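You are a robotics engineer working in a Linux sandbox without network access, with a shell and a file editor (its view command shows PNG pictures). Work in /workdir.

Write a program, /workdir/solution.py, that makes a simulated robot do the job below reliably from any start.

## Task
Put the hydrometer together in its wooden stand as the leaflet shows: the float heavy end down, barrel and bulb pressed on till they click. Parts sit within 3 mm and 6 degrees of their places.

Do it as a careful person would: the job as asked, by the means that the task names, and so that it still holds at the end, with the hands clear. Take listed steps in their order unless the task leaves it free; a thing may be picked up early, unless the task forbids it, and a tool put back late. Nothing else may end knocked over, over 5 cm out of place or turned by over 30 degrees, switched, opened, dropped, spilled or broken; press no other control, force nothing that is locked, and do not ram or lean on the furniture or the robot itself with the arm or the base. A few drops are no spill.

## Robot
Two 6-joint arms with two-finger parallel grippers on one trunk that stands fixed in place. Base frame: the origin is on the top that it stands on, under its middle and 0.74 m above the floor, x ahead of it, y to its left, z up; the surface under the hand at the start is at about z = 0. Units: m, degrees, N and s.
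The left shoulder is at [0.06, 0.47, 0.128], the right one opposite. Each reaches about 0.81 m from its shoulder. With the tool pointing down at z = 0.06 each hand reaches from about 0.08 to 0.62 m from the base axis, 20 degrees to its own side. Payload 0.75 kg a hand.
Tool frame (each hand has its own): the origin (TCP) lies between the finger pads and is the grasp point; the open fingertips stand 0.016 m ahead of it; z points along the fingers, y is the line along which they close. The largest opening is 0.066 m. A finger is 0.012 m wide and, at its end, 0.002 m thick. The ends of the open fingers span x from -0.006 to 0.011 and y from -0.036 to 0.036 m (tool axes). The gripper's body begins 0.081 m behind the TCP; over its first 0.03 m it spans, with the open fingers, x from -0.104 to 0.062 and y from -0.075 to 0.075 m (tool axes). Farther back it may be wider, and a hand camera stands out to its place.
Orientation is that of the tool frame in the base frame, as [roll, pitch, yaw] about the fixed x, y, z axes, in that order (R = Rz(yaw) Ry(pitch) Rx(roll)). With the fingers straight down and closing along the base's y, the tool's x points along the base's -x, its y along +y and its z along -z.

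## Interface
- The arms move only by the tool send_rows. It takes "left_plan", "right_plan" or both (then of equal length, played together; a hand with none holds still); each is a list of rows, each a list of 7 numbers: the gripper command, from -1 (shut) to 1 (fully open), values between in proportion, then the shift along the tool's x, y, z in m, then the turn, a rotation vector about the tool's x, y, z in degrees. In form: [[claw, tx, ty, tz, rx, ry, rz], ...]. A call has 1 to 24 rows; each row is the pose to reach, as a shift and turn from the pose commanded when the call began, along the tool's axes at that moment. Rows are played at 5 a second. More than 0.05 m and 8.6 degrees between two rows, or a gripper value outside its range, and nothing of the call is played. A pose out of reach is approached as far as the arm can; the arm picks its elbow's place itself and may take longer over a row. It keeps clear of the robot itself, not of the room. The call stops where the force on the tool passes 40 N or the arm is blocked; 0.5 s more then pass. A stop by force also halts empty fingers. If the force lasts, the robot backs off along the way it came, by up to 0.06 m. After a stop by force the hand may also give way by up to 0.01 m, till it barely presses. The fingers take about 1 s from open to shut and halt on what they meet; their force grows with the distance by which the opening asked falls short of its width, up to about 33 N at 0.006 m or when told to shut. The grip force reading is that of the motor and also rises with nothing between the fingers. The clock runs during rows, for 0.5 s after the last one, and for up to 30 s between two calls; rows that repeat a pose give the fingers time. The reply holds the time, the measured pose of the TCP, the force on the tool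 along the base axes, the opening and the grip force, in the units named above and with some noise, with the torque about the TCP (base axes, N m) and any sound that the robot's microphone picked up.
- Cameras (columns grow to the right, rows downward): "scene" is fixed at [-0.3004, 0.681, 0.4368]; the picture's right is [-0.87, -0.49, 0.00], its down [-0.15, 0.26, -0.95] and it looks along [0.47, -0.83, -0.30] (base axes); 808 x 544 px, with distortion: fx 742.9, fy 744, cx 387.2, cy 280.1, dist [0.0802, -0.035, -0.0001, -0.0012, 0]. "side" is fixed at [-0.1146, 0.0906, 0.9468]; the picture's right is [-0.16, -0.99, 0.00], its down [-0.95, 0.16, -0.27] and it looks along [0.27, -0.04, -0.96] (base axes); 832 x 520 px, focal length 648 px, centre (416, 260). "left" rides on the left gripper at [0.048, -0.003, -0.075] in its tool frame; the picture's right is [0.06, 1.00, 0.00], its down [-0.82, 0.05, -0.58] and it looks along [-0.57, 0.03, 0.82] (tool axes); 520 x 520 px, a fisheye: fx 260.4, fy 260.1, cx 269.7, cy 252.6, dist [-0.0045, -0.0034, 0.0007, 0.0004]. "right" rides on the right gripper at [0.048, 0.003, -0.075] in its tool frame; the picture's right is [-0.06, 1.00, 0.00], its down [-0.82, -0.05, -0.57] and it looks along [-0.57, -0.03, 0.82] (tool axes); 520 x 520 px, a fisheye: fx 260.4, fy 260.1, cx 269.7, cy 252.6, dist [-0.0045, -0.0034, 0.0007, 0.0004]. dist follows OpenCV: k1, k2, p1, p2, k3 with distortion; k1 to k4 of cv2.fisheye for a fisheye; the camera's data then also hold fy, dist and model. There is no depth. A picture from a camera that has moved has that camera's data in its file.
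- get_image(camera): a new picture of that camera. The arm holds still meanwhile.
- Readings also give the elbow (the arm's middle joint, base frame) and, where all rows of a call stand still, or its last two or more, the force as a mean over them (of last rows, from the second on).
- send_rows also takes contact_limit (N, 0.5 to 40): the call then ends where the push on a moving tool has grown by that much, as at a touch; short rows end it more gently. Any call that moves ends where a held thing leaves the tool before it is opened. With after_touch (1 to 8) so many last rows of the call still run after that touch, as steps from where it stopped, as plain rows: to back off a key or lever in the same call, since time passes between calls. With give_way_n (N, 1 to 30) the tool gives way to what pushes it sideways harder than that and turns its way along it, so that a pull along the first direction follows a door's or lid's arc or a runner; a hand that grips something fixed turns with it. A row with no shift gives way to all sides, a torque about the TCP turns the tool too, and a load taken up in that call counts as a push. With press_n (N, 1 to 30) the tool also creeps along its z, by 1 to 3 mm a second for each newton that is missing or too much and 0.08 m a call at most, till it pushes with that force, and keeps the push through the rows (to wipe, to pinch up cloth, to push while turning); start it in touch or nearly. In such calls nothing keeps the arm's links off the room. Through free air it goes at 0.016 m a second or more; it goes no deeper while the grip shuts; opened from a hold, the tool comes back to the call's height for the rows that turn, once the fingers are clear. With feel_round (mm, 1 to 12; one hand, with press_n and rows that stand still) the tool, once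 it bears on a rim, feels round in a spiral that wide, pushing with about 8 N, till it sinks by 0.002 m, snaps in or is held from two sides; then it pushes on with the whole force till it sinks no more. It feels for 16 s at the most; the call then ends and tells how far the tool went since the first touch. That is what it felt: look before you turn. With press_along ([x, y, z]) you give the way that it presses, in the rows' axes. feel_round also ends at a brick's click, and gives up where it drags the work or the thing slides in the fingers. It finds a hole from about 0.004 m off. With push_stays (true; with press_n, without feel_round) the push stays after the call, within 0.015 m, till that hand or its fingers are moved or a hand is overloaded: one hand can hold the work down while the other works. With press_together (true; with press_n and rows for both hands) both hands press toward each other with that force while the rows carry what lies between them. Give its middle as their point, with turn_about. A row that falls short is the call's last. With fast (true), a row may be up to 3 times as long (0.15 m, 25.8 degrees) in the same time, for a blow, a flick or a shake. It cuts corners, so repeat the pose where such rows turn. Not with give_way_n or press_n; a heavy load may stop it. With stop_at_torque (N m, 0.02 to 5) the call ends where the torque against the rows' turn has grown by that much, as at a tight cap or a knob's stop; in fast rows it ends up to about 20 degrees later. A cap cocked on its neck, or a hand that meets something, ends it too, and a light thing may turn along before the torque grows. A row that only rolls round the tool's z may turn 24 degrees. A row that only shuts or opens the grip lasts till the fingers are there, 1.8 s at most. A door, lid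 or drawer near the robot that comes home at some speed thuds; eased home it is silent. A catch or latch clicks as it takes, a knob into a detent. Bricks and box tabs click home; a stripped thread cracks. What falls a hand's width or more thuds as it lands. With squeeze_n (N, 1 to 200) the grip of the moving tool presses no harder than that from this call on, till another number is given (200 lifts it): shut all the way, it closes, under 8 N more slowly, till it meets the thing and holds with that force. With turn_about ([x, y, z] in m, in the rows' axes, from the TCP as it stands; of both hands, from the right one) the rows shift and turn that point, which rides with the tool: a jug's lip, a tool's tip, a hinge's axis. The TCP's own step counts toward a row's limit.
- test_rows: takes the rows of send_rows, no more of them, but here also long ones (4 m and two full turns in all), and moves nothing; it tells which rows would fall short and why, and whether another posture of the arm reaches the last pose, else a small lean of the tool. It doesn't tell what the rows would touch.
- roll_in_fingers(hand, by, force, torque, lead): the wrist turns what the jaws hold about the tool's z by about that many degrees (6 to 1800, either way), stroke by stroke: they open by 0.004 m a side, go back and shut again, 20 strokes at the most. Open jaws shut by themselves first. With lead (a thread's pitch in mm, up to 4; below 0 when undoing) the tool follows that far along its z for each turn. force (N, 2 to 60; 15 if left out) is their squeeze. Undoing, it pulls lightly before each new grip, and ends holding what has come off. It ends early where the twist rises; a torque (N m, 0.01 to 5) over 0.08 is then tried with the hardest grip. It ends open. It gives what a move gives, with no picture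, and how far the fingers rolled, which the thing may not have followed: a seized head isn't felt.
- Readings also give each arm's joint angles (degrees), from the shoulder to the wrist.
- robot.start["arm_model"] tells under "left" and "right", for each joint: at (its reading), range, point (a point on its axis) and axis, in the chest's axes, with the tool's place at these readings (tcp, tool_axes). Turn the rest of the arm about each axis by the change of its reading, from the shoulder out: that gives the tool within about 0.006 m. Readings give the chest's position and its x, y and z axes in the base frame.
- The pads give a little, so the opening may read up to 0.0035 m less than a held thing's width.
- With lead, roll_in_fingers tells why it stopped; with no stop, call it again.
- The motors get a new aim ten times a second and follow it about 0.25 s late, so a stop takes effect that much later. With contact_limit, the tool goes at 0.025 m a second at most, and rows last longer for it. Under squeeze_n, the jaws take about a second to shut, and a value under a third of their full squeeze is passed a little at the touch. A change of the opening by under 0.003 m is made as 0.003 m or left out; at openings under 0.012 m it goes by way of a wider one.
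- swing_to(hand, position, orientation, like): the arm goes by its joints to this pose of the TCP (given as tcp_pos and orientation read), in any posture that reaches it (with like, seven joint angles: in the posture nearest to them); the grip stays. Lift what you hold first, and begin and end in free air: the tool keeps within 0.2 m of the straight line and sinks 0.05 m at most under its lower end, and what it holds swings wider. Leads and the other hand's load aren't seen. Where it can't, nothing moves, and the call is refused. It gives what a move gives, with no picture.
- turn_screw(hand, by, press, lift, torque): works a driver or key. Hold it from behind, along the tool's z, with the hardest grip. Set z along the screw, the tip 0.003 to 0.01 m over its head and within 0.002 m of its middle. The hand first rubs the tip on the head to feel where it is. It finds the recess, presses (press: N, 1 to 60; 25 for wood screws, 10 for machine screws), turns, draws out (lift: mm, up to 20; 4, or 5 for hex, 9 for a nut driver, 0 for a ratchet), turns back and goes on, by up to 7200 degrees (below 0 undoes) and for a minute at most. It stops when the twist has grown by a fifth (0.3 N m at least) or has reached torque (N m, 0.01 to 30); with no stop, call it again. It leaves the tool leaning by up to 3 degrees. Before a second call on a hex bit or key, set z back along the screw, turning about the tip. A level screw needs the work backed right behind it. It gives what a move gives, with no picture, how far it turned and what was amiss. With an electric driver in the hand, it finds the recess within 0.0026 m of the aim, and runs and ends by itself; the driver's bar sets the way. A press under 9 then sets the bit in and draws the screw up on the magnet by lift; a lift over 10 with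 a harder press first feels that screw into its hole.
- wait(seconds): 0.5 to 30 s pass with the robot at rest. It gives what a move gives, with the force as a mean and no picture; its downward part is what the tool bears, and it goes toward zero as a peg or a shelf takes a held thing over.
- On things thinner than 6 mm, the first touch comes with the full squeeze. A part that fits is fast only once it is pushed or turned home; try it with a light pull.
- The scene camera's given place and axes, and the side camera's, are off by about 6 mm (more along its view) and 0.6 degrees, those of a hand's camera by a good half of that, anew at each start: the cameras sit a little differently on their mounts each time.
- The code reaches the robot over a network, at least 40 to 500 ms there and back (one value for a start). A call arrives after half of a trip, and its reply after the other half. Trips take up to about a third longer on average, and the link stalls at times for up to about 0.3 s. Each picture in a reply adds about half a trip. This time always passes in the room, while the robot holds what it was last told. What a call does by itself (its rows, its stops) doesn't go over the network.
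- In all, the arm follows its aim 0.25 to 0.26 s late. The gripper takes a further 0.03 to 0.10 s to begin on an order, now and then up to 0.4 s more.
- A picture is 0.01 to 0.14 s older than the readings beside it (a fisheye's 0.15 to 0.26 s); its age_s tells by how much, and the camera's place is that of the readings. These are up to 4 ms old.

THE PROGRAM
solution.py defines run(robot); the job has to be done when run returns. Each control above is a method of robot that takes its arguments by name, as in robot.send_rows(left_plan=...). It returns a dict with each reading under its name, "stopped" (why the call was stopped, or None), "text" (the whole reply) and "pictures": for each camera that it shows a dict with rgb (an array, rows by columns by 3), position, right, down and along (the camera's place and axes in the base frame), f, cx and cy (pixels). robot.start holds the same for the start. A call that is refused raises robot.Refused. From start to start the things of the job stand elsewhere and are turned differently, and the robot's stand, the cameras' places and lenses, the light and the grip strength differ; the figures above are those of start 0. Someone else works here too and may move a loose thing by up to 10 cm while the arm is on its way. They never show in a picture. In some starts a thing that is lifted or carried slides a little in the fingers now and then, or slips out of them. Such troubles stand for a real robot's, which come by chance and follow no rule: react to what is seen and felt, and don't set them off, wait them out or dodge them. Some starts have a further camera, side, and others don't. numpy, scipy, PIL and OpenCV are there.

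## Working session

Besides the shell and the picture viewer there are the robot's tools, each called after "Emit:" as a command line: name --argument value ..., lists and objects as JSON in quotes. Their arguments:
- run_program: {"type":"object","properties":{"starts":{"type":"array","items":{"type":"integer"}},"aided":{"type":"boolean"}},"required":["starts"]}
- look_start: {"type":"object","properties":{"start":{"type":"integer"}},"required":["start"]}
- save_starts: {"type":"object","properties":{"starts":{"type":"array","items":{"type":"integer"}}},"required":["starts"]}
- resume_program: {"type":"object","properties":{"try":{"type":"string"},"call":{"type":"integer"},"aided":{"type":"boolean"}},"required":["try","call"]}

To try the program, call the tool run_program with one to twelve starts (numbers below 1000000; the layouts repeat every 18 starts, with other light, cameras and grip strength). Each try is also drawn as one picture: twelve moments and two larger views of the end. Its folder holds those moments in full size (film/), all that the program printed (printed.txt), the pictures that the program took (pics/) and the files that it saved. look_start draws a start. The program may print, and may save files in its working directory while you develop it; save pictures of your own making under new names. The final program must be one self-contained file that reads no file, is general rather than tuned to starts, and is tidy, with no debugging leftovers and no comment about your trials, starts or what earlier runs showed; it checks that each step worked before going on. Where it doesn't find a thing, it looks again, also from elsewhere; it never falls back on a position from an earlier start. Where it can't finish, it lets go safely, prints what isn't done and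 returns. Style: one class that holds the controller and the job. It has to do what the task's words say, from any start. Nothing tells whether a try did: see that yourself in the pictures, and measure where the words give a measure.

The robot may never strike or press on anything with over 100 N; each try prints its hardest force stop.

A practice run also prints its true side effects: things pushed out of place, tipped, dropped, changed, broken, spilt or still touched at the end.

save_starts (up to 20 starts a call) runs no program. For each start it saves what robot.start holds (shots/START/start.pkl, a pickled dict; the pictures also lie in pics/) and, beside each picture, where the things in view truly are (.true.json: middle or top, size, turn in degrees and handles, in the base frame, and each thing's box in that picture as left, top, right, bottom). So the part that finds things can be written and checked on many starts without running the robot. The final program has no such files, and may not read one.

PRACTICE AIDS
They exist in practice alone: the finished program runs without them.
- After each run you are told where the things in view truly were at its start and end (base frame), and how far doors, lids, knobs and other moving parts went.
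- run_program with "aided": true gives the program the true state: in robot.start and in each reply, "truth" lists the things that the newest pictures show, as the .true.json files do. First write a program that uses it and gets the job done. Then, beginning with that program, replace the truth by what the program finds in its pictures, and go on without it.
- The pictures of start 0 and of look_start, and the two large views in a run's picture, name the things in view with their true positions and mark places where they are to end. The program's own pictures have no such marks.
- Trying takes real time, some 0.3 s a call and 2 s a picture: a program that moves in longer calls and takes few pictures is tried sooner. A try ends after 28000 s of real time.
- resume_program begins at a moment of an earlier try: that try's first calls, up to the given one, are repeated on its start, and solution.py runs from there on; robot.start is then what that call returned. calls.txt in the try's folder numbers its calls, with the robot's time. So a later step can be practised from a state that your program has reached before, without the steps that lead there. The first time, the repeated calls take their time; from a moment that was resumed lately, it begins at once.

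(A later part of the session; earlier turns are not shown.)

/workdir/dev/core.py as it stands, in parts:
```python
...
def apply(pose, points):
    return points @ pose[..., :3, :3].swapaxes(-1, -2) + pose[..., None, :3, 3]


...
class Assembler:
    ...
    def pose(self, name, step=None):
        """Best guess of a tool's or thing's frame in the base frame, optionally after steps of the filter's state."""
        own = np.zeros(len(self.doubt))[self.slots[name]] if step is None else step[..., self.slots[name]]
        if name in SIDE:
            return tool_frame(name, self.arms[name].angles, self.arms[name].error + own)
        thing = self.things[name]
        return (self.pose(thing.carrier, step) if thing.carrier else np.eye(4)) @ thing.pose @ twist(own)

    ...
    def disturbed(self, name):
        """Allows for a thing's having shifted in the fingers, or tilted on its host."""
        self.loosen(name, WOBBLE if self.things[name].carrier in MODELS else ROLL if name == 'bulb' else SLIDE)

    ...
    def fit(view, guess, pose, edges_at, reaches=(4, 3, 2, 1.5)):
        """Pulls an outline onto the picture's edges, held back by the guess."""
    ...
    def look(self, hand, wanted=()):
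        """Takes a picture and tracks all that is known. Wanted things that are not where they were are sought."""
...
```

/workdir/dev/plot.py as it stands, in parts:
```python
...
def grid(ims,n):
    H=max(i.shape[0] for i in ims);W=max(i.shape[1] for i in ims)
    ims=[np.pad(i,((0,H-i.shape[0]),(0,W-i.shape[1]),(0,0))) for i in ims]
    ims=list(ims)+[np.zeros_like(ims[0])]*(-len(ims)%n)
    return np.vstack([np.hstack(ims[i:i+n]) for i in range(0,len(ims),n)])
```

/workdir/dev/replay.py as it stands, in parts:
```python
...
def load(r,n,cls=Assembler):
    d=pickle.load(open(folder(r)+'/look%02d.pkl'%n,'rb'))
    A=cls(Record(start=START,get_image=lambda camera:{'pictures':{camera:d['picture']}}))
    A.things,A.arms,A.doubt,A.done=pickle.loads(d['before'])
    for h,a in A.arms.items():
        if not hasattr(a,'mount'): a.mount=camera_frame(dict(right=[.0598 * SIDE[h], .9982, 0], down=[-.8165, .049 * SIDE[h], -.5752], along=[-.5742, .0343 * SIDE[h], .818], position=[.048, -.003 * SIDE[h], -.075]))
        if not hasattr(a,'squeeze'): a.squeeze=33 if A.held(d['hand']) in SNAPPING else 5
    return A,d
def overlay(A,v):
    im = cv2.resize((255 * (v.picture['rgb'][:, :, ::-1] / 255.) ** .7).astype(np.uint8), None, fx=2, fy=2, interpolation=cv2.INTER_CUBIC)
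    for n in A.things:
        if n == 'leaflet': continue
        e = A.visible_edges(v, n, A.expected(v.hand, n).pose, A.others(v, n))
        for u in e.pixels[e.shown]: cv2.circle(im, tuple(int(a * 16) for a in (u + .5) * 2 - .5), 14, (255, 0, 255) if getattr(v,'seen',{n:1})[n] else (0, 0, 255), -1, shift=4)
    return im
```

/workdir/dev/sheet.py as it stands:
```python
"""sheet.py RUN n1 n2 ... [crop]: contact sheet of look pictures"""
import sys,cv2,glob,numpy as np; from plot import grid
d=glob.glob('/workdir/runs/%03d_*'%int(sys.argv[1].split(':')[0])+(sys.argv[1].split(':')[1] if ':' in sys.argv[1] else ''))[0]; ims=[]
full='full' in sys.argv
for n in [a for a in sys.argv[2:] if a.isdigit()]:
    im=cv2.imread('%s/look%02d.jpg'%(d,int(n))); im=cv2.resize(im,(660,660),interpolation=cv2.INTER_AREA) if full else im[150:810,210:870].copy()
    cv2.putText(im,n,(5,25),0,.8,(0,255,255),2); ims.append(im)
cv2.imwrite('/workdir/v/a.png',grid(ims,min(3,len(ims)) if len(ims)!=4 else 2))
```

```bash
cd /workdir/runs; for d in 036_* 037_* 038_*; do echo $d; sed -n '/> insert/,/> push/p' $d/log.txt | cut -c1-150; done
```

```text
036_start167
> insert right bulb c13 t462
  > enter right bulb c13 t462
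    L5 c19 r bul+0.61/6 err [ 0.3 -4.   0.7] tilt 16.3/12.0 htilt 0.3/0.0
    > hook_on right bulb c19 t477
      . foot [24.8  1.  15.2] tilt 27.9 F [-2.2 -6.3 -1.4]
      . foot [14.   0.1  7.7] tilt 27.6 F [ 2.   7.5 -0.6]
      L6 c22 r sr+ bul+0.64/1 err [-0.5 -4.5  0.7] tilt 23.6/8.0 htilt 0.3/0.0
      . foot [12.5  1.   8.8] tilt 23.4 F [ 1.8  7.5 -0.6]
      . foot [11.1  0.3  7.6] tilt 23.5 F [2.2 7.8 0.2]
      . foot [9.1 0.8 6.6] tilt 23.5 F [ 3.2  7.6 -0.7]
      . foot [8.  0.1 5.4] tilt 23.5 F [ 2.9  7.4 -1.2]
      . foot [ 5.4 -0.7  4.1] tilt 23.5 F [ 2.7  7.7 -1. ]
      L7 c28 r sr+ bul+0.65/0 err [ 0.4 -4.7  0.6] tilt 23.6/8.0 htilt 0.3/0.0
      . foot [ 3.3 -0.3  3.9] tilt 23.6 F [ 2.3  6.7 -0.4]
      . foot [1.7 0.1 2.1] tilt 23.6 F [ 3.2  9.1 -0.2]
      . foot [-0.3  0.7  2.7] tilt 23.5 F [2.7 7.9 0. ]
      . foot [-0.9 -0.3  2.3] tilt 23.2 F [2.4 7.4 0.6]
      . foot [-1.7 -0.1  2.3] tilt 23.0 F [2.  7.5 1.5]
      . foot [-1.8 -0.1  2.3] tilt 22.8 F [2.1 6.5 2.5]
      . foot [-2.2 -0.2  1.9] tilt 22.5 F [2.9 5.7 5.3]
      . foot [-2.6 -0.2  1.5] tilt 19.8 F [1.8 5.9 5.6]
      . foot [-3.3  1.1  1.6] tilt 16.7 F [-0.5  1.2  3.9]
      . foot [-1.3  0.1  0.9] tilt 13.6 F [-0.2  1.6  5.7]
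      . foot [-1.  -0.1  0.7] tilt 10.6 F [0.5 2.  7.7]
    > hook_on right bulb c41 t509
      . foot [24.9  2.8 12.3] tilt 28.0 F [-2.3 -7.1 -1. ]
      . foot [14.9  1.2  7.9] tilt 28.1 F [ 2.5  8.1 -0.1]
      L8 c44 r sr+ bul+0.67/1 err [-0.6 -3.1  1.4] tilt 29.1/17.0 htilt 0.3/0.0
      . foot [12.9 -0.7  8.3] tilt 29.0 F [ 2.4  8.  -1.2]
      . foot [10.4 -0.3  8.8] tilt 29.0 F [ 3.1  7.5 -0.4]
      . foot [8.7 0.2 6.5] tilt 29.1 F [ 2.   8.3 -0.4]
      . foot [7.2 0.  4.2] tilt 29.1 F [ 2.2  8.4 -1. ]
      . foot [5.4 0.8 3.9] tilt 29.1 F [ 1.9  8.1 -1. ]
      L9 c50 r sr+ bul+0.66/0 err [ 0.1 -2.5  0.9] tilt 29.0/17.0 htilt 0.3/0.0
      . foot [ 2.9 -0.5  3.8] tilt 29.0 F [ 2.8  7.7 -0.5]
      . foot [ 1.4 -0.   2.7] tilt 29.1 F [ 2.8  8.2 -0.5]
      . foot [-0.  -0.2  2.6] tilt 28.9 F [ 1.9  7.  -0.1]
      . foot [-0.7 -0.   2.5] tilt 28.5 F [1.7 8.  1. ]
      . foot [-1.3  0.   2.3] tilt 28.3 F [2.9 6.7 1.4]
      . foot [-2.3 -0.1  2.3] tilt 28.1 F [2.1 7.7 2.7]
      . foot [-2.4 -0.2  2.2] tilt 27.7 F [1.1 5.8 4.1]
      . foot [-2.4 -0.2  1.9] tilt 24.6 F [2.2 5.5 4.6]
      . foot [-2.1 -0.2  1.4] tilt 21.5 F [1.2 2.7 5.4]
      . foot [-2.3  0.7  1.3] tilt 18.3 F [0.3 2.2 6.4]
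    > hook_on right bulb c62 t541
      . foot [23.6  4.1 24.1] tilt 27.0 F [-1.6 -6.3 -1.9]
      . foot [14.8 -0.4  8.8] tilt 27.6 F [1.1 3.7 0.8]
      L10 c65 r sr+ bul+0.58/2 err [-0.6 -0.5  1.3] tilt 19.8/16.0 htilt 0.3/0.0
      . foot [16.5  0.9  2.2] tilt 20.4 F [ 2.3  7.  -2.1]
      . foot [12.   0.2  7. ] tilt 20.4 F [ 1.8  7.7 -1.6]
      . foot [10.5 -0.4  5.9] tilt 20.5 F [ 2.5  7.4 -0.7]
      . foot [ 7.8 -0.7  5.1] tilt 20.5 F [ 2.7  8.3 -0.4]
      . foot [ 6.3 -0.1  3.5] tilt 20.5 F [ 3.7  7.4 -0.3]
      L11 c71 r sr+ bul+0.56/0 err [-0.6 -1.   0.5] tilt 20.6/16.0 htilt 0.3/0.0
      . foot [4.1 0.4 3. ] tilt 20.6 F [ 2.7  7.  -0.2]
      . foot [2.8 0.1 1.4] tilt 20.6 F [ 2.7  7.  -0.6]
      . foot [ 0.6 -0.3  0.6] tilt 20.6 F [ 2.3  7.2 -0.4]
      . foot [-0.2  0.1  0.2] tilt 20.6 F [2.9 7.3 0.6]
      . foot [-2.3  0.1 -0.4] tilt 20.5 F [ 2.   8.1 -0.4]
      . foot [-3.8 -0.  -0.2] tilt 20.4 F [2.4 7.6 0.3]
      . foot [-2.5 -0.4 -0.4] tilt 17.7 F [3.2 5.4 0.3]
      . foot [-2.   0.1 -1. ] tilt 15.1 F [2.6 6.6 0.3]
      . foot [-2.3  0.1 -0.5] tilt 12.6 F [2.6 7.1 0.4]
      . foot [-1.4  0.5  4. ] tilt 9.2 F [-0.7  2.   2.4]
      . foot [-1.4  0.4  2.5] tilt 6.8 F [-0.6  0.7  2.5]
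      . foot [-1.5  0.1  1. ] tilt 4.7 F [0.2 1.  3.1]
      . foot [-1.1 -1.6  1.2] tilt 4.6 F [0.8 1.2 5. ]
      . foot [-0.3  0.4  1.7] tilt 6.1 F [0.9 1.1 7.3]
    > hook_on right bulb c87 t578
      . foot [26.3  2.4 13.5] tilt 27.9 F [-2.4 -6.4 -2. ]
      . foot [14.   0.1  8.5] tilt 27.8 F [ 3.   8.9 -0.4]
      L12 c90 r sr+ bul+0.56/0 err [-0.4  0.2  1. ] tilt 28.1/23.0 htilt 0.3/0.0
      . foot [11.6 -0.9  9.4] tilt 28.0 F [1.8 8.6 0.1]
      . foot [10.  -0.4  8.4] tilt 28.1 F [ 2.5  8.6 -0.8]
      . foot [8.  0.6 6.6] tilt 28.2 F [3.6 8.9 0.8]
      . foot [6.1 0.1 5.3] tilt 28.2 F [ 2.9  8.9 -0.3]
      . foot [4.2 0.9 5. ] tilt 28.2 F [ 2.7  8.3 -0.9]
      L13 c96 r sr+ bul+0.56/0 err [-0.6 -0.2  0.4] tilt 28.3/24.0 htilt 0.3/0.0
      . foot [ 2.3 -0.4  4.5] tilt 28.2 F [3.1 8.2 0.4]
      . foot [0.5 0.4 3.3] tilt 28.3 F [3.7 8.3 0.1]
      . foot [-0.2  0.6  1.7] tilt 28.2 F [ 3.2  8.1 -1.1]
      . foot [-2.4 -0.4  1.7] tilt 28.2 F [ 2.1  8.4 -0.1]
      . foot [-3.8  0.2 -0.4] tilt 28.2 F [ 3.5  7.2 -0.1]
      . foot [-2.1  0.4 -1.2] tilt 25.6 F [ 2.7  8.5 -0.1]
      . foot [-2.  -2.  -0.5] tilt 22.6 F [ 3.5  7.8 -0.8]
      . foot [-2.5 -0.3 -1.4] tilt 19.8 F [ 2.3  7.4 -0.3]
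      . foot [-1.5  0.1 -1.3] tilt 17.0 F [2.  6.5 0.4]
      . foot [-0.9 -0.  -0.9] tilt 14.0 F [1.9 5.2 0.8]
      . foot [-1.5 -0.2 -0.6] tilt 10.7 F [0.4 5.  1.5]
      . foot [-2.  -0.3  1.6] tilt 7.7 F [0.2 1.4 2.2]
      . foot [-0.6 -1.   0. ] tilt 4.6 F [0.7 1.  3. ]
      . foot [-0.3 -0.9  0.3] tilt 1.7 F [0.9 0.2 4.8]
      . foot [ 0.4 -0.6  1. ] tilt 1.6 F [0.5 0.4 5.9]
    > hook_on right bulb c113 t615
      . foot [24.9 -0.1 14.1] tilt 27.7 F [-2.5 -6.  -2.7]
      . foot [14.9  0.7  7.6] tilt 27.9 F [3.8 9.6 0.9]
      L14 c116 r sr+ bul+0.57/0 err [-0.2  0.4  1.3] tilt 27.9/23.0 htilt 0.3/0.0
      . foot [13.1 -0.7  9.4] tilt 27.8 F [3.4 8.1 0.8]
      . foot [10.5  0.4  7.7] tilt 27.9 F [3.1 7.8 1.4]
      . foot [8.8 0.5 6.4] tilt 27.9 F [ 3.3  7.8 -0.3]
      . foot [8.1 0.7 6.4] tilt 27.9 F [3.5 8.  0.1]
      . foot [6.5 0.7 4.6] tilt 27.9 F [2.3 7.5 0.3]
      . foot [ 5.2 -1.   4. ] tilt 27.8 F [3.5 8.3 0.1]
      L15 c123 r sr+ bul+0.56/0 err [-0.2  0.5  1.2] tilt 27.9/23.0 htilt 0.3/0.0
      . foot [ 3.1 -0.7  3.2] tilt 28.0 F [2.5 7.2 1.2]
      . foot [ 1.4 -0.7  2.7] tilt 27.9 F [ 4.3  8.5 -0.2]
      . foot [-0.8 -0.2  0.7] tilt 27.9 F [ 3.7  8.4 -0.2]
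      . foot [-2.   0.5 -0.5] tilt 27.9 F [3.4 7.7 0.6]
      . foot [-4.3  1.3 -0.5] tilt 27.9 F [2.9 8.4 0.2]
      . foot [-1.4  0.2 -0.5] tilt 25.0 F [ 3.5  7.4 -0.7]
      . foot [-3.4  0.5 -1.3] tilt 22.5 F [3.8 8.2 0. ]
      . foot [-1.9 -2.1 -1.3] tilt 19.6 F [1.3 7.7 0. ]
      . foot [-1.  -0.7 -2.3] tilt 16.9 F [ 2.2  7.6 -0.8]
      . foot [-1.5  0.2 -2.8] tilt 13.9 F [ 2.2  7.4 -1. ]
      . foot [-1.1 -0.8 -0.2] tilt 10.7 F [1.7 4.5 0.1]
      . foot [-0.7  0.   3.1] tilt 7.2 F [-0.2  2.4  2.7]
      . foot [-0.5  0.8  2.3] tilt 4.4 F [-0.2  0.7  2.5]
      . foot [0.2 0.5 0.3] tilt 1.6 F [0.8 0.9 3.6]
      . foot [ 0.4 -0.5  1. ] tilt 1.6 F [0.5 0.7 4.8]
    > hook_on right bulb c140 t653
      . foot [25.8 -1.6 15.4] tilt 28.0 F [-2.2 -7.8 -2.1]
      . foot [15.1  0.5  7.8] tilt 27.9 F [2.  7.8 0.9]
      L16 c143 r sr+ bul+0.54/0 err [-0.6  0.5  1.4] tilt 28.0/23.0 htilt 0.3/0.0
      . foot [11.7  0.9  7.8] tilt 28.0 F [3.9 8.7 0.1]
      . foot [9.9 1.3 7.5] tilt 28.0 F [2.7 8.3 0.5]
      . foot [8.1 0.9 6.1] tilt 28.0 F [3.1 7.1 0.2]
      . foot [5.9 0.6 5.1] tilt 28.0 F [2.9 8.3 0.4]
      . foot [5.  0.2 4.4] tilt 28.0 F [2.2 7.4 0.5]
      L17 c149 r sr+ bul+0.54/0 err [-0.1  0.3  0.7] tilt 28.1/23.0 htilt 0.3/0.0
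      . foot [ 3.5 -0.   3.2] tilt 28.1 F [3.7 7.6 0.5]
      . foot [1.6 0.3 1.9] tilt 28.1 F [3.4 7.7 0.7]
      . foot [-0.5  0.6  1.6] tilt 28.1 F [3.1 7.9 0.2]
      . foot [-1.9  1.2  0. ] tilt 28.0 F [2.8 6.9 0.7]
      . foot [-3.4  1.2 -0.9] tilt 28.0 F [3.6 8.5 0.4]
      . foot [-2.   0.3 -0.3] tilt 25.2 F [2.5 7.1 0.5]
      . foot [-2.9 -0.2 -1.4] tilt 22.7 F [ 3.   8.  -0.8]
      . foot [-1.9 -2.1 -1.5] tilt 19.8 F [ 1.8  7.7 -0.5]
      . foot [-1.4 -1.6 -2.1] tilt 17.1 F [2.6 7.5 0.1]
      . foot [-1.9 -0.3 -3.3] tilt 14.3 F [ 3.1  7.4 -1.4]
      . foot [-1.3 -0.8 -1.7] tilt 11.2 F [2.2 5.4 0.3]
      . foot [-1.2  0.7  2. ] tilt 7.6 F [0.7 2.1 2.1]
      . foot [-0.7  0.4  1.5] tilt 4.4 F [-0.3  0.5  2.6]
      . foot [0.4 0.4 0.6] tilt 1.6 F [0.3 0.7 4.1]
      . foot [0.6 0.6 0.7] tilt 1.8 F [0.1 0.  5.2]
    TROUBLE the right arm cannot reach that far c164
> recover  c164 t687
  TROUBLE the right arm cannot reach that far c165
> recover  c165 t688
  TROUBLE the right arm cannot reach that far c166
> recover  c166 t690
  TROUBLE the right arm cannot reach that far c167
> recover  c167 t691
  TROUBLE the right arm cannot reach that far c168
> recover  c168 t692
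  TROUBLE the right arm cannot reach that far c169
> recover  c169 t694
  TROUBLE the right arm cannot reach that far c170
> recover  c170 t695
  TROUBLE the right arm cannot reach that far c171
> recover  c171 t696
  TROUBLE the right arm cannot reach that far c172
> recover  c172 t698
  TROUBLE the right arm cannot reach that far c173
> retire left c173 t699
> retire right c174 t700
  > set_down right bulb c174 t700
    grip bulb () right c2.8 lean 80 az -0 open 66 at [ 270.9 -180.    15.5]
    L18 c177 r lr+ bul+0.53/1 err [-1.8  2.7  2. ] tilt 81.2/74.0 htilt 0.3/1.0
    L19 c189 r lr+ bul+0.83/0
END calls 190 time 734.9 looks 19 cpu 16 ['nozzle', 'barrel', 'collar', 'float']
037_start141
> insert right bulb c16 t422
  > enter right bulb c16 t422
    L5 c22 r lr+ sr+ bul+0.98/4 err [ 2.1  2.1 -0.4] tilt 12.6/10.0 htilt 0.6/0.0
    > hook_on right bulb c22 t436
      . foot [25.2 -1.1 16.1] tilt 28.6 F [4.1 6.7 1.5]
      . foot [14.5  1.   9.7] tilt 28.3 F [-1.  -5.8 -2.3]
      L6 c25 r lr+ sr+ bul+0.91/2 err [1.  1.2 0.7] tilt 27.9/19.0 htilt 0.6/0.0
      . foot [12.6  1.6 10. ] tilt 28.1 F [-0.2 -1.3  0.4]
      . foot [10.7  1.5 10.5] tilt 28.3 F [ 0.1 -0.4  1.2]
      . foot [10.  -0.6  6.9] tilt 28.1 F [1.2 1.1 3. ]
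      . foot [ 9.6 -0.8  5.8] tilt 28.1 F [-0.3 -1.8  1.7]
      . foot [ 8.  -1.3  2.4] tilt 27.8 F [-1.4 -6.  -1.7]
      . foot [ 5.3 -1.   3.2] tilt 27.8 F [-2.7 -5.  -2. ]
      L7 c32 r lr+ sr+ bul+0.93/1 err [1.3 1.9 0.7] tilt 28.2/19.0 htilt 0.6/0.0
      . foot [2.9 1.  3.8] tilt 28.2 F [-2.3 -6.2 -1.5]
      . foot [1.3 0.9 4. ] tilt 28.4 F [-1.5 -3.4 -0.2]
      . foot [-0.2  1.4  4.3] tilt 28.6 F [-0.9 -3.2  2.2]
      . foot [-2.6  1.8  4.2] tilt 29.1 F [1.5 3.6 5.6]
      . foot [-4.3  2.6  4.2] tilt 29.7 F [2.4 3.3 9.2]
      . foot [-4.1  0.9  3.6] tilt 30.3 F [ 2.6  2.4 11.9]
      . foot [-3.7  0.5  3.5] tilt 30.8 F [ 4.   2.6 13.7]
      . foot [ 0.6 -1.5 -7. ] tilt 27.4 F [-0.3 -4.6  5.3]
  > push right bulb c40 t462
> insert right bulb c41 t463
  > push right bulb c41 t463
> insert right bulb c42 t465
  > push right bulb c42 t465
> insert right bulb c44 t469
  > enter right bulb c44 t469
    L8 c47 r lr+ sr+ bul+0.96/1 err [-5.2  8.   2.1] tilt 3.7/17.0 htilt 0.6/9.0
    > hook_on right bulb c47 t472
      . foot [24.7  3.2 15.5] tilt 28.7 F [5.9 7.5 0.5]
      . foot [14.6 -1.1  9.8] tilt 28.5 F [6.5 7.5 0. ]
      L9 c50 r sta+ lr+ sr+ bul+0.86/2 err [-5.6  8.   0.3] tilt 28.1/45.0 htilt 0.6/9.0
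      . foot [13.  -1.9  9.1] tilt 28.1 F [ 1.4  1.1 -1.4]
      . foot [12.4 -1.5  9.9] tilt 28.1 F [-1.2 -3.7 -2.3]
      . foot [11.3 -0.8 10.9] tilt 28.2 F [-2.4 -5.1 -1.4]
      . foot [10.5  0.6 11.7] tilt 28.4 F [-1.5 -2.5  0.5]
      . foot [10.1  1.8  9.2] tilt 28.5 F [-0.1 -0.4  2.9]
      . foot [10.2  0.1  4.4] tilt 28.4 F [1.6 1.7 2.5]
      . foot [ 6.5 -2.   4.1] tilt 28.5 F [-0.9 -1.8 -0.7]
      . foot [ 6.  -1.6  2.9] tilt 28.4 F [-2.5 -4.3 -1. ]
      L10 c59 r sta+ lr+ sr+ bul+0.82/0 err [-5.7  7.8 -0. ] tilt 28.5/45.0 htilt 0.6/9.0
      . foot [ 2.5 -0.5  3.4] tilt 28.6 F [-3.1 -5.  -1.6]
      . foot [1.3 0.9 1.8] tilt 28.6 F [-3.4 -5.4 -2.1]
      . foot [-1.7  0.2  2. ] tilt 28.6 F [-2.  -3.9 -0.3]
      . foot [-2.9  1.9  1.5] tilt 28.6 F [ 0.2 -1.7  1.6]
      . foot [-3.2  1.4 -1.4] tilt 28.6 F [1.7 1.2 2.4]
      . foot [-1.9 -1.  -6.1] tilt 26.1 F [-1.5 -4.5 -1.7]
      . foot [-1.3 -0.9 -4.4] tilt 23.1 F [-3.8 -6.2 -2.6]
      . foot [-2.  -0.5 -4. ] tilt 20.3 F [-3.5 -6.6 -3.3]
      . foot [-1.2  1.1 -3.8] tilt 17.6 F [-3.1 -6.  -3.5]
      . foot [-0.9 -0.  -3.2] tilt 14.9 F [-3.2 -6.1 -3.1]
      . foot [-1.3  0.7 -2.8] tilt 12.1 F [-3.2 -5.9 -2.6]
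      . foot [-1.1  1.1 -2.4] tilt 9.6 F [-2.2 -5.9 -1.1]
      . foot [-1.6  0.8 -2.9] tilt 7.2 F [-2.7 -6.   0.4]
      . foot [-0.6 -0.  -2.8] tilt 4.7 F [-2.6 -4.3  4.7]
      . foot [-0.6  0.4 -2.8] tilt 2.6 F [-1.  -5.5  4.8]
    > hook_on right bulb c76 t515
      . foot [25.7  2.6 16.6] tilt 28.7 F [5.3 7.4 0.5]
      . foot [13.5 -0.5 11.5] tilt 28.7 F [-0.1 -0.7  2.2]
      L11 c79 r sta+ lr+ sr+ bul+0.83/0 err [-0.2 -0.2 -0.8] tilt 28.8/46.0 htilt 0.6/2.0
      . foot [13.5  0.3  8.3] tilt 28.7 F [0.1 0.1 2.3]
      . foot [12.  -0.5  6.6] tilt 28.6 F [-0.9 -2.4  0.2]
      . foot [ 9.  -1.7  5.2] tilt 28.6 F [-2.2 -4.6 -0.9]
      . foot [ 7.6 -0.5  3.8] tilt 28.5 F [-3.8 -6.7 -1.5]
      . foot [5.7 0.  3.3] tilt 28.5 F [-3.2 -6.6 -2.1]
      L12 c85 r sta+ lr+ sr+ bul+0.82/0 err [-1.3  1.  -0.4] tilt 28.6/46.0 htilt 0.6/2.0
      . foot [ 2.9 -0.   4.2] tilt 28.6 F [-3.7 -6.5 -1.5]
      . foot [2.7 1.4 3.9] tilt 28.6 F [-2.3 -4.8  1.1]
      . foot [0.9 1.6 4.1] tilt 28.7 F [-0.2 -1.8  2.1]
      . foot [-1.9  1.7  4.2] tilt 29.2 F [1.9 2.5 6. ]
      . foot [-3.7  0.7  4.1] tilt 30.0 F [3.7 3.7 9.8]
      . foot [-3.6  0.1  1.7] tilt 30.2 F [3.2 2.3 8.9]
      . foot [-3.5 -1.9 -3.3] tilt 29.9 F [2.2 1.7 7.1]
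      . foot [-1.3 -0.9 -5.3] tilt 27.0 F [-1.9 -4.7  3.3]
      . foot [-3.2 -1.5 -5.9] tilt 24.5 F [-2.5 -5.3  3.3]
      . foot [ 0.1  1.2 -8.4] tilt 21.3 F [-2.8 -7.   1.6]
      . foot [-0.9 -0.1 -7.6] tilt 18.4 F [-2.8 -5.5  0.3]
      . foot [-3.   0.1 -6.9] tilt 15.8 F [-2.7 -5.   2.1]
      . foot [-0.4  0.8 -6. ] tilt 12.7 F [-3.9 -5.4  1.6]
      . foot [-1.5 -0.4 -5.6] tilt 10.3 F [-2.6 -4.1  2.6]
      . foot [-1.3  0.3 -4.8] tilt 7.7 F [-1.5 -4.5  4.2]
      . foot [-0.2  0.3 -7.1] tilt 4.9 F [-1.8 -6.   3. ]
      . foot [  1.7   0.2 -10.1] tilt 1.8 F [-2.  -8.   2.5]
  > push right bulb c102 t551
> insert right bulb c111 t566
  > push right bulb c111 t566
> insert right bulb c115 t571
  > push right bulb c115 t571
> insert right bulb c119 t577
  > push right bulb c119 t577
> insert right bulb c126 t588
  > push right bulb c126 t588
> insert right bulb c133 t599
  > push right bulb c133 t599
> insert right bulb c140 t609
  > push right bulb c140 t609
038_start169
> insert left bulb c13 t348
  > enter left bulb c13 t348
    L5 c18 l bul+0.84/0 err [0.1 0.7 1.5] tilt 2.8/4.0 htilt 0.0/0.0
    > hook_on left bulb c18 t357
      . foot [24.5  0.5 20.9] tilt 27.8 F [-2.9  6.6 -2.7]
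      . foot [14.   0.2  4.6] tilt 28.2 F [ 3.3 -8.4  0.6]
      L6 c21 l sr+ bul+0.86/1 err [1.2 0.9 1.3] tilt 28.9/27.0 htilt 0.0/0.0
      . foot [10.5 -0.9  6.5] tilt 28.9 F [-0.7  0.6 -2.3]
      . foot [ 7.4 -0.4  7.2] tilt 28.8 F [-0.6  1.1 -3.2]
      . foot [6.3 0.8 7.6] tilt 28.6 F [ 1.1 -3.3  0.3]
      . foot [ 6.4 -0.4  4.6] tilt 28.6 F [ 3.2 -6.5  1.6]
      . foot [4.5 0.7 4.4] tilt 28.6 F [ 2.3 -5.8  1.5]
      L7 c27 l sr+ flo+0.57/0 bul+0.85/0 err [1.3 0.1 1.5] tilt 28.6/27.0 htilt 0.0/0.0
      . foot [ 3.4 -0.4  1.6] tilt 28.7 F [ 2.9 -6.8  1.2]
      . foot [0.4 0.9 1.1] tilt 28.7 F [ 2.5 -7.6  0.2]
      . foot [-0.5  0.1 -0.7] tilt 28.8 F [ 2.9 -7.9  1.3]
      . foot [-2.2  0.9 -1. ] tilt 28.7 F [ 3.7 -8.4  1.3]
      . foot [-2.6 -1.5 -1.4] tilt 26.1 F [  3.7 -10.5   0.7]
      . foot [-2.5  1.6  2.3] tilt 23.3 F [ 2.1 -6.   0.9]
      . foot [-2.2 -0.3 -0.8] tilt 20.5 F [ 2.1 -5.7  0.6]
      . foot [-1.6  0.3  0.6] tilt 17.5 F [ 2.4 -5.4  0.3]
      . foot [-1.1 -0.4  0.7] tilt 14.8 F [ 1.2 -3.7  1.3]
      . foot [-1.7 -0.2  2. ] tilt 11.8 F [ 0.4 -1.2  1.6]
      . foot [-0.7 -0.4  1.4] tilt 8.9 F [0.2 0.3 4.4]
      . foot [0.3 0.5 0. ] tilt 6.0 F [ 1.2 -1.2  4.9]
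      . foot [-0.   0.2  0.5] tilt 3.0 F [ 0.5 -1.7  6. ]
      . foot [-0.1  0.3  1.2] tilt 1.7 F [ 0.  -0.9  8.2]
    > hook_on left bulb c43 t384
      . foot [27.9 -1.3 21. ] tilt 27.8 F [-0.8  5.2 -2.9]
      . foot [13.3  2.2  9.1] tilt 27.9 F [ 2.3 -6.4  1.5]
      L8 c46 l sr+ bul+0.87/0 err [0.4 0.1 1.4] tilt 27.9/26.0 htilt 0.0/0.0
      . foot [12.1  0.2  3.6] tilt 28.1 F [ 3.3 -9.8  1.1]
      . foot [8.3 0.8 5.4] tilt 28.0 F [ 2.4 -7.3 -1.5]
      . foot [6.1 0.9 6.2] tilt 28.0 F [ 3.6 -8.7  0.2]
      . foot [ 5.4 -1.   4. ] tilt 28.1 F [ 2.6 -9.5  0.6]
      L9 c51 l sr+ flo+0.57/0 bul+0.87/0 err [ 1.  -0.1  1.2] tilt 28.0/26.0 htilt 0.2/0.0
      . foot [ 3.7 -0.5  3.5] tilt 28.0 F [ 2.7 -7.4  0. ]
      . foot [ 2.7 -0.2  3. ] tilt 28.0 F [ 2.6 -8.   0.7]
      . foot [0.7 0.  1.9] tilt 28.0 F [ 3.1 -8.8 -0.2]
      . foot [-0.8 -0.3  0.1] tilt 28.0 F [ 3.9 -9.9  0. ]
      . foot [-3.   0.3  0.1] tilt 28.0 F [ 1.9 -7.6 -0.1]
      . foot [-2.7  0.4  0.5] tilt 25.2 F [ 2.9 -7.7 -0.6]
      . foot [-1.9  0.6  1.1] tilt 22.3 F [ 2.6 -6.9  0.1]
      . foot [-1.9  0.1 -0.9] tilt 19.6 F [ 1.4 -6.3  0.2]
      . foot [-1.3 -0.5  1. ] tilt 16.7 F [ 1.9 -4.9  0.8]
      . foot [-1.7 -0.7  2.2] tilt 13.8 F [ 0.4 -1.9  1.4]
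      . foot [-1.2  0.3  1.6] tilt 11.3 F [ 0.2 -0.6  2. ]
      . foot [-0.3 -0.   0.1] tilt 8.2 F [-0.1 -1.1  2.6]
      . foot [ 0.1  0.1 -0.4] tilt 5.3 F [-0.5 -1.3  5.3]
      . foot [ 0.3 -0.   0.3] tilt 2.5 F [0.5 0.4 6.8]
      . foot [ 0.8 -0.   0.8] tilt 2.0 F [-0.3 -1.   9.2]
    > hook_on left bulb c68 t411
      . foot [26.6 -1.1 21.2] tilt 27.2 F [-1.8  5.6 -2.3]
      . foot [13.9  1.1  9. ] tilt 28.2 F [ 2.1 -7.1  1.4]
      L10 c71 l sr+ bul+0.82/1 err [0.6 0.5 1.1] tilt 28.3/27.0 htilt 0.2/0.0
      . foot [11.3  0.5  4.2] tilt 28.5 F [ 3.  -8.2  1.7]
      . foot [8.5 2.  4.3] tilt 28.5 F [ 3.1 -7.9  0.8]
      . foot [6.7 0.1 1.6] tilt 28.6 F [ 3.7 -9.1  0.1]
      L11 c75 l sr+ flo+0.53/0 bul+0.81/0 err [ 0.9 -0.1  1.2] tilt 28.6/28.0 htilt 0.1/0.0
      . foot [ 4.4 -0.4  2.4] tilt 28.7 F [ 2.2 -9.1  0.7]
      . foot [ 2.4 -0.   2.7] tilt 28.7 F [  3.  -10.    0.2]
      . foot [ 2.1 -0.7  1.5] tilt 28.7 F [ 3.8 -8.5  0.3]
      . foot [0.  0.1 0.8] tilt 28.7 F [ 2.8 -7.9  0.3]
      . foot [-1.9  0.5 -0.4] tilt 28.7 F [ 2.8 -7.   0.5]
      . foot [-2.4 -0.3 -1.5] tilt 28.5 F [ 3.4 -8.3  1.7]
      . foot [-4.2  1.  -1.5] tilt 25.9 F [ 3.  -6.8 -0.3]
      . foot [-1.7 -0.6 -2. ] tilt 23.1 F [ 2.8 -7.2  0.5]
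      . foot [-1.6 -0.4 -0.2] tilt 20.2 F [ 2.3 -6.4  0.1]
      . foot [-1.2 -0.9  0. ] tilt 17.4 F [-0.3 -2.6  0.1]
      . foot [-1.4  0.7  3.8] tilt 14.7 F [ 0.3 -0.8  3. ]
      . foot [-0.8  0.4  1.2] tilt 11.9 F [-1.6 -0.7  2. ]
      . foot [0.3 0.3 0.8] tilt 8.7 F [ 0.2 -0.8  2.8]
      . foot [-0.4  0.2 -0. ] tilt 6.1 F [-0.7 -1.6  4.9]
      . foot [-0.4 -0.1  0.2] tilt 3.2 F [ 0.1 -1.7  7.5]
    > hook_on left bulb c92 t437
      . foot [26.2 -0.4 22.5] tilt 27.6 F [-1.8  5.4 -2.8]
      . foot [14.   0.9  6.6] tilt 28.0 F [ 3.2 -7.5  1.2]
      L12 c95 l sr+ bul+0.81/0 err [ 0.7 -0.9  1. ] tilt 28.0/27.0 htilt 0.1/0.0
      . foot [10.1  2.4  6.3] tilt 28.0 F [ 3.5 -9.5 -0.2]
      . foot [8.2 0.5 5.7] tilt 28.0 F [ 2.9 -9.1  0.2]
      . foot [ 6.  -0.4  5.3] tilt 28.1 F [ 2.6 -8.7  0.3]
      . foot [4.1 0.1 5.1] tilt 28.1 F [ 3.6 -9.5  0.2]
      L13 c100 l sr+ flo+0.50/0 bul+0.81/0 err [ 0.1 -0.7  1.3] tilt 28.1/27.0 htilt 0.3/0.0
      . foot [ 3.9 -0.4  3.9] tilt 28.1 F [ 3.6 -8.5 -0.3]
      . foot [ 0.9 -0.3  2.6] tilt 28.1 F [ 4.4 -8.6 -0.7]
      . foot [-1.2 -0.   2.8] tilt 28.0 F [ 2.8 -7.1 -0.1]
      . foot [-1.5 -0.9  1.3] tilt 28.0 F [ 3.9 -9.2 -0.4]
      . foot [-3.4  0.1  1.2] tilt 28.0 F [ 0.9 -6.1  0.5]
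      . foot [-5.1  0.3  0.3] tilt 28.0 F [ 3.5 -8.1  0.1]
      . foot [-2.3 -0.5  1. ] tilt 25.1 F [ 2.3 -6.3  1.2]
      . foot [-2.3  0.8  1.3] tilt 22.2 F [ 2.1 -4.7  0.7]
      . foot [-1.7 -0.1 -0.1] tilt 19.6 F [ 1.8 -4.5  1.1]
      . foot [-2.2  0.3  0.9] tilt 16.7 F [ 0.3 -2.9  1.6]
      . foot [-0.5 -0.7  0.8] tilt 13.8 F [-0.1 -0.7  2.1]
      . foot [-2.   0.2 -2.5] tilt 10.8 F [-0.7  0.1  1.9]
      . foot [-0.8 -0.3 -4. ] tilt 8.3 F [-0.6 -0.9  1.3]
      . foot [-1.   0.6 -6.7] tilt 5.6 F [ 0.3 -1.4  2.7]
      . foot [ 0.   0.1 -7.3] tilt 2.8 F [ 0.  -0.5  2.6]
      . foot [ 0.   0.1 -8.8] tilt 1.2 F [0.7 0.5 2.1]
  > push left bulb c116 t461
```

```bash
cd /workdir/dev; python sheet.py 37:141 4 5 6 9 full; head -8 ../runs/037_start141/log.txt; python - <<'EOF'
from replay import *
for r,ns in (('37:141',(4,5,6)),('36:167',(4,5,6)),('29:141',(46,47))):
    for n in ns:
        A,d=load(r,n); a=A.arms[d['hand']]; print(r,n,a.opening,a.squeeze)
EOF
```

```text
> pick bulb c0 t0
  grip bulb () right c7.1 lean 55 az 172 open 66 at [ -19.2 -190.9   16.2]
  grip bulb (False,) right c2.3 lean 30 az 138 open 66 at [ -19.2 -190.9   16.2]
  L1 c5 r bul+0.90/0
  L2 c7 r bul+0.84/1
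  L3 c12 r bul+0.89/0
  L4 c16 r bul+0.95/1 err [-4.1  2.7  0.3] tilt 78.4/78.0 htilt 0.6/0.0
> insert right bulb c16 t422
37:141 4 0.0459 8.3
37:141 5 0.0475 31.3
37:141 6 0.0475 31.4
36:167 4 0.0452 8.7
36:167 5 0.0472 24.1
36:167 6 0.0472 24.4
29:141 46 0.0396 30.3
29:141 47 0.0467 32.9
```

View /workdir/v/a.png

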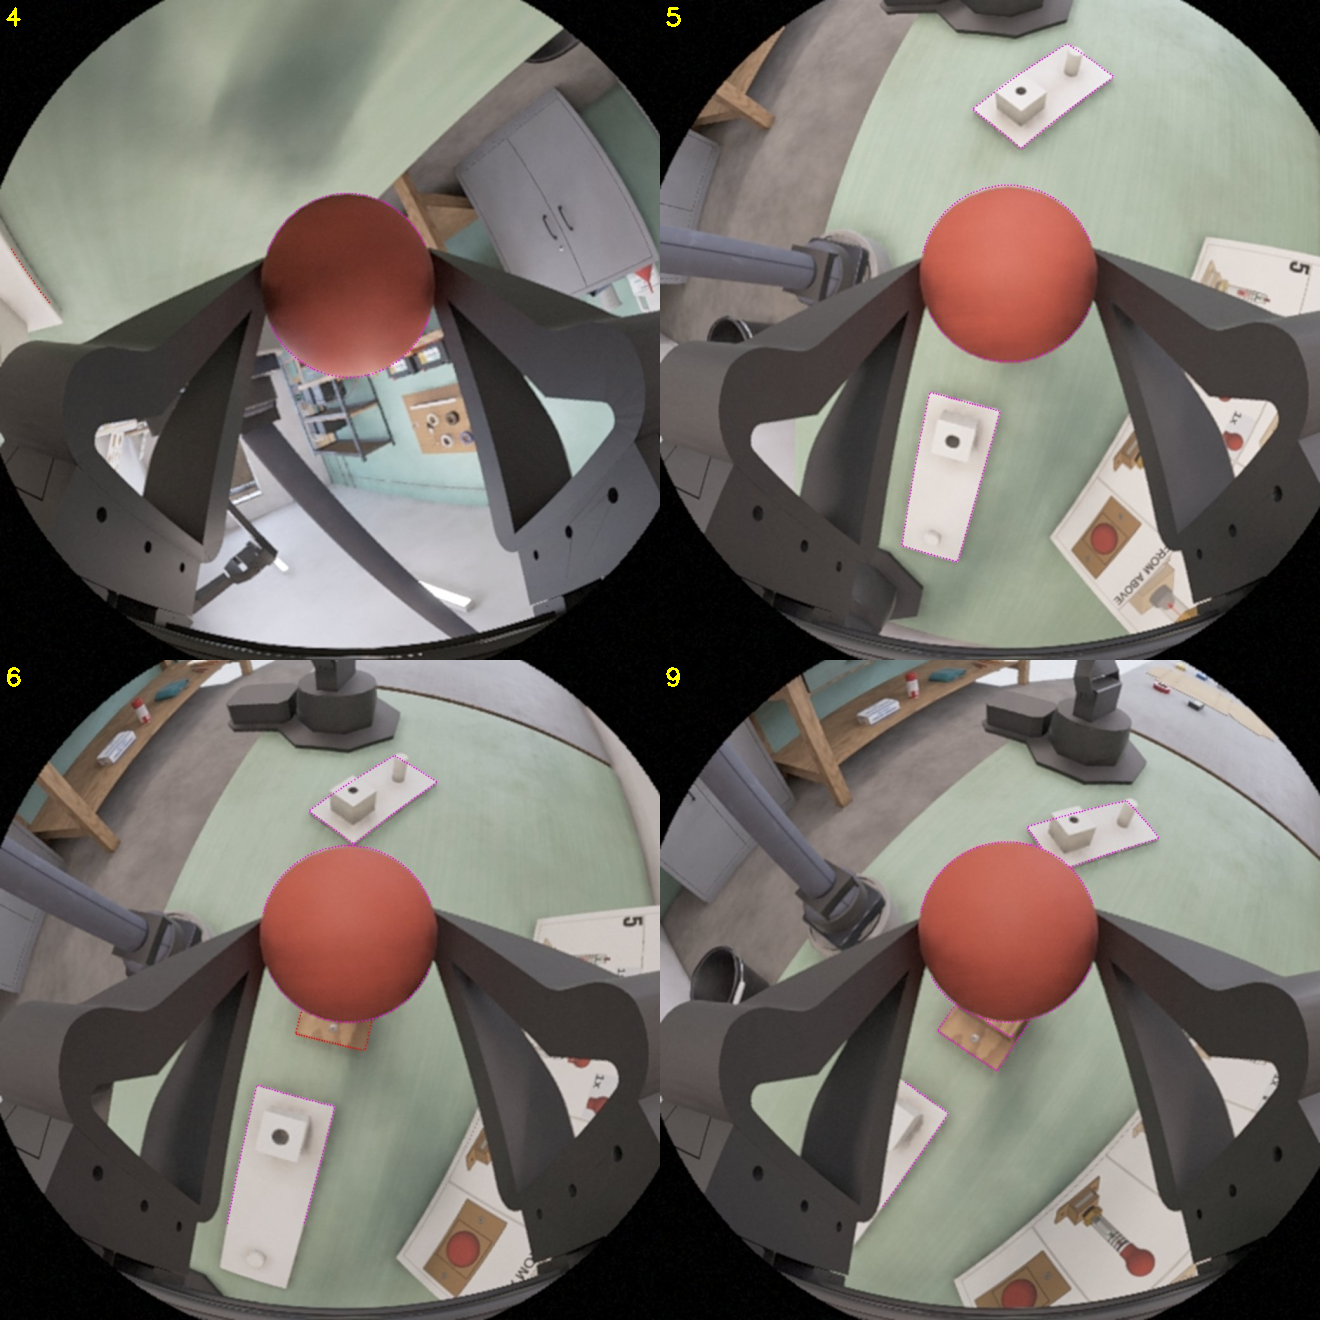

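```bash
cd /workdir/dev; grep -h "grip bulb" ../runs/029_start147/log.txt ../runs/029_start154/log.txt; cat > /tmp/b1.py <<'EOF'
from replay import *
from plot import grid
class T(Assembler):
    def trace(self,view,name,fit):
        if name=='bulb': print('   fit %.2f strain %.1f'%(fit.support,fit.strain))
ims=[]
for r,n in (('36:167',5),('36:167',14),('32:167',51),('29:141',47),('32:169',0)):
    if not n: continue
    A,d=load(r,n,T); h=d['hand']; print(r,n,A.arms[h].opening,A.arms[h].squeeze)
    A.disturbed('bulb')
    v=A.look(h); P=A.pose('bulb'); t=d['truth']['red rubber bulb']
    print('  tilt',np.degrees(np.arccos(P[2,2])),t['tilt'],'err',(apply(P,np.array([[0,0,.036]]))[0]-t['centre'])*1e3, A.things['bulb'].pose[:3,3]*1e3,A.things['bulb'].pose[:3,2]*100)
    ims.append(overlay(A,v)[100:700,240:840])
cv2.imwrite('/workdir/v/a.png',grid(ims,2))
EOF
PYTHONPATH=. python /tmp/b1.py
```

```text
  grip bulb () NONE [ 67.1 136.9  16.3]
  grip bulb (False,) left c1.8 lean 120 az -161 open 66 at [ 67.1 136.9  16.3]
  grip bulb () NONE [  63.2 -132.8   16.1]
  grip bulb (False,) right c2.7 lean 120 az 147 open 66 at [  63.2 -132.8   16.1]Traceback (most recent call last):
  File "/tmp/b1.py", line 1, in <module>
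    from replay import *
  File "/workdir/dev/replay.py", line 3, in <module>
    from core import *
  File "/workdir/dev/core.py", line 11, in <module>
    import cv2
ModuleNotFoundError: No module named 'cv2'
```

View /workdir/v/a.png

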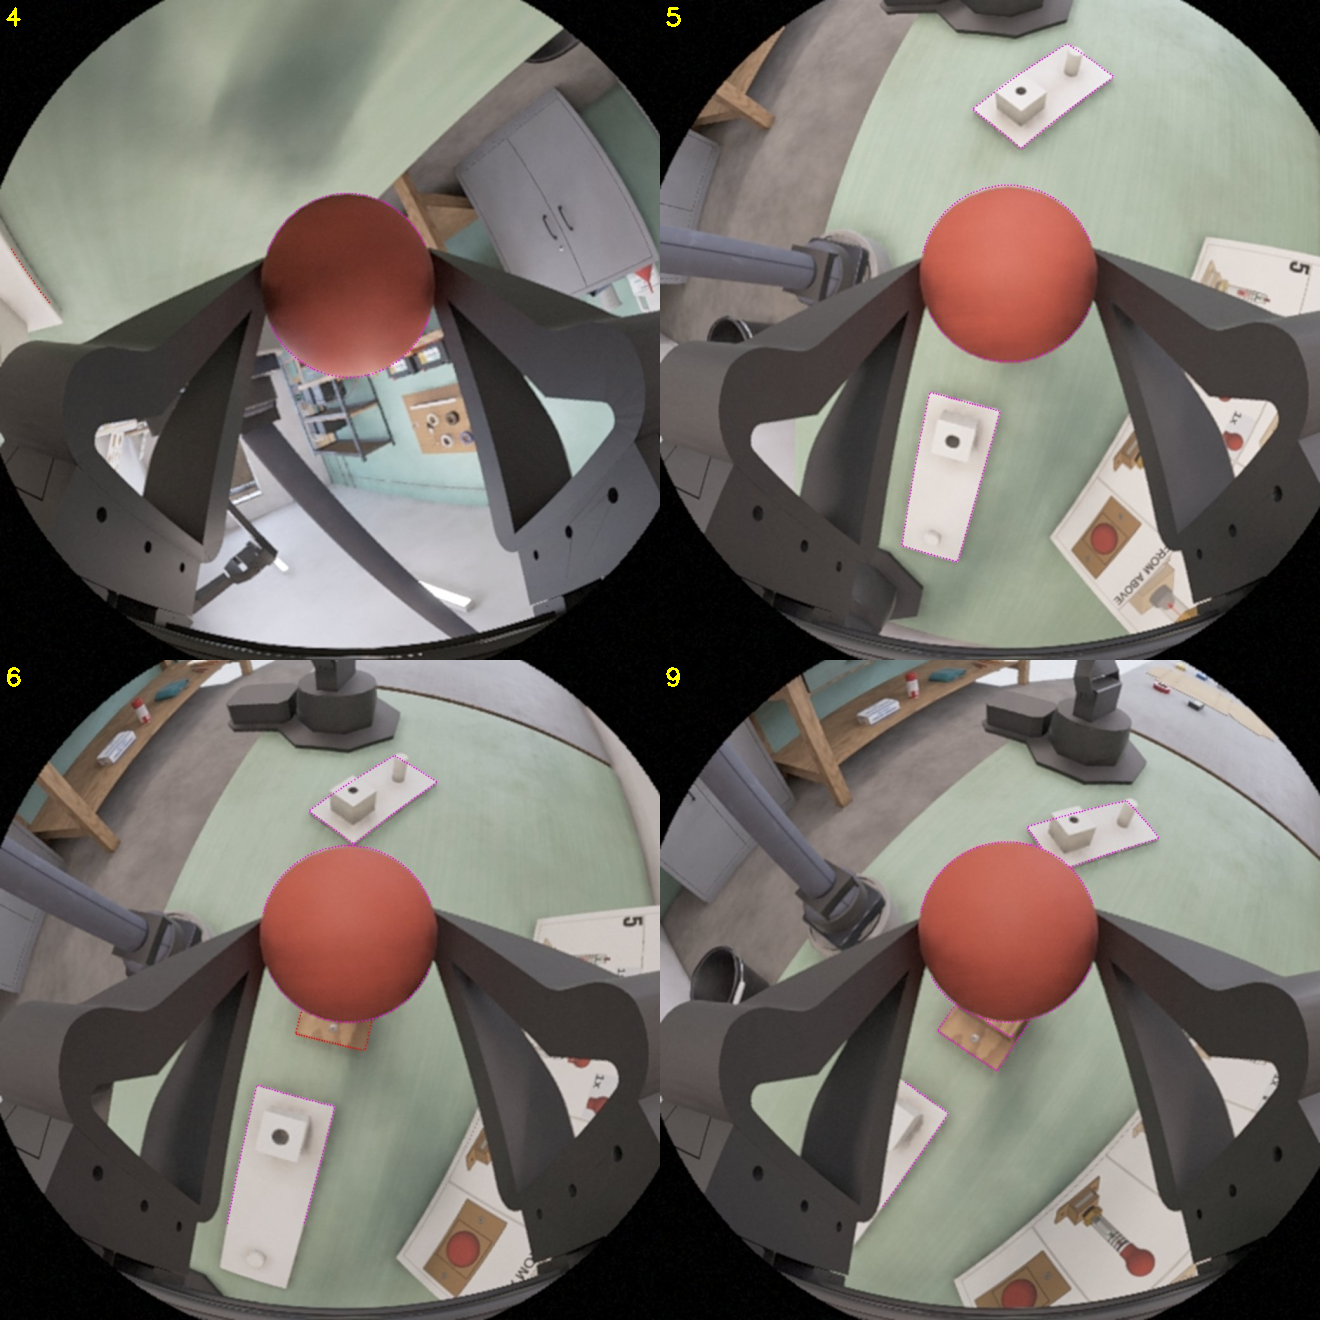

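```bash
cd /workdir/dev; cp /tmp/b1.py b1.py; python b1.py
```

```text
36:167 5 0.0472 24.1
   fit 0.75 strain 4.2
  tilt 10.441998340557731 12 err [1.7 2.8 0.9] [52.3 -7.4 11.9] [-98.3  16.7  -7.8]
36:167 14 0.0464 22.3
   fit 0.57 strain 0.0
   fit 0.57 strain 0.0
  tilt 27.9259826671851 23 err [1.8 2.7 1.6] [58.  -4.5  8.9] [-99.4  10.8   2.3]
32:167 51 0.0472 25.4
   fit 0.74 strain 1.9
  tilt 8.141515796798569 8 err [1.6 3.6 0.6] [48.8  6.4 13. ] [-98.1 -14.6 -12.5]
29:141 47 0.0467 32.9
   fit 0.73 strain 7.9
  tilt 9.763046387779603 8 err [-2.2 -3.1  2.1] [36.4 -5.8 48.3] [-75.7  13.4 -64. ]
```

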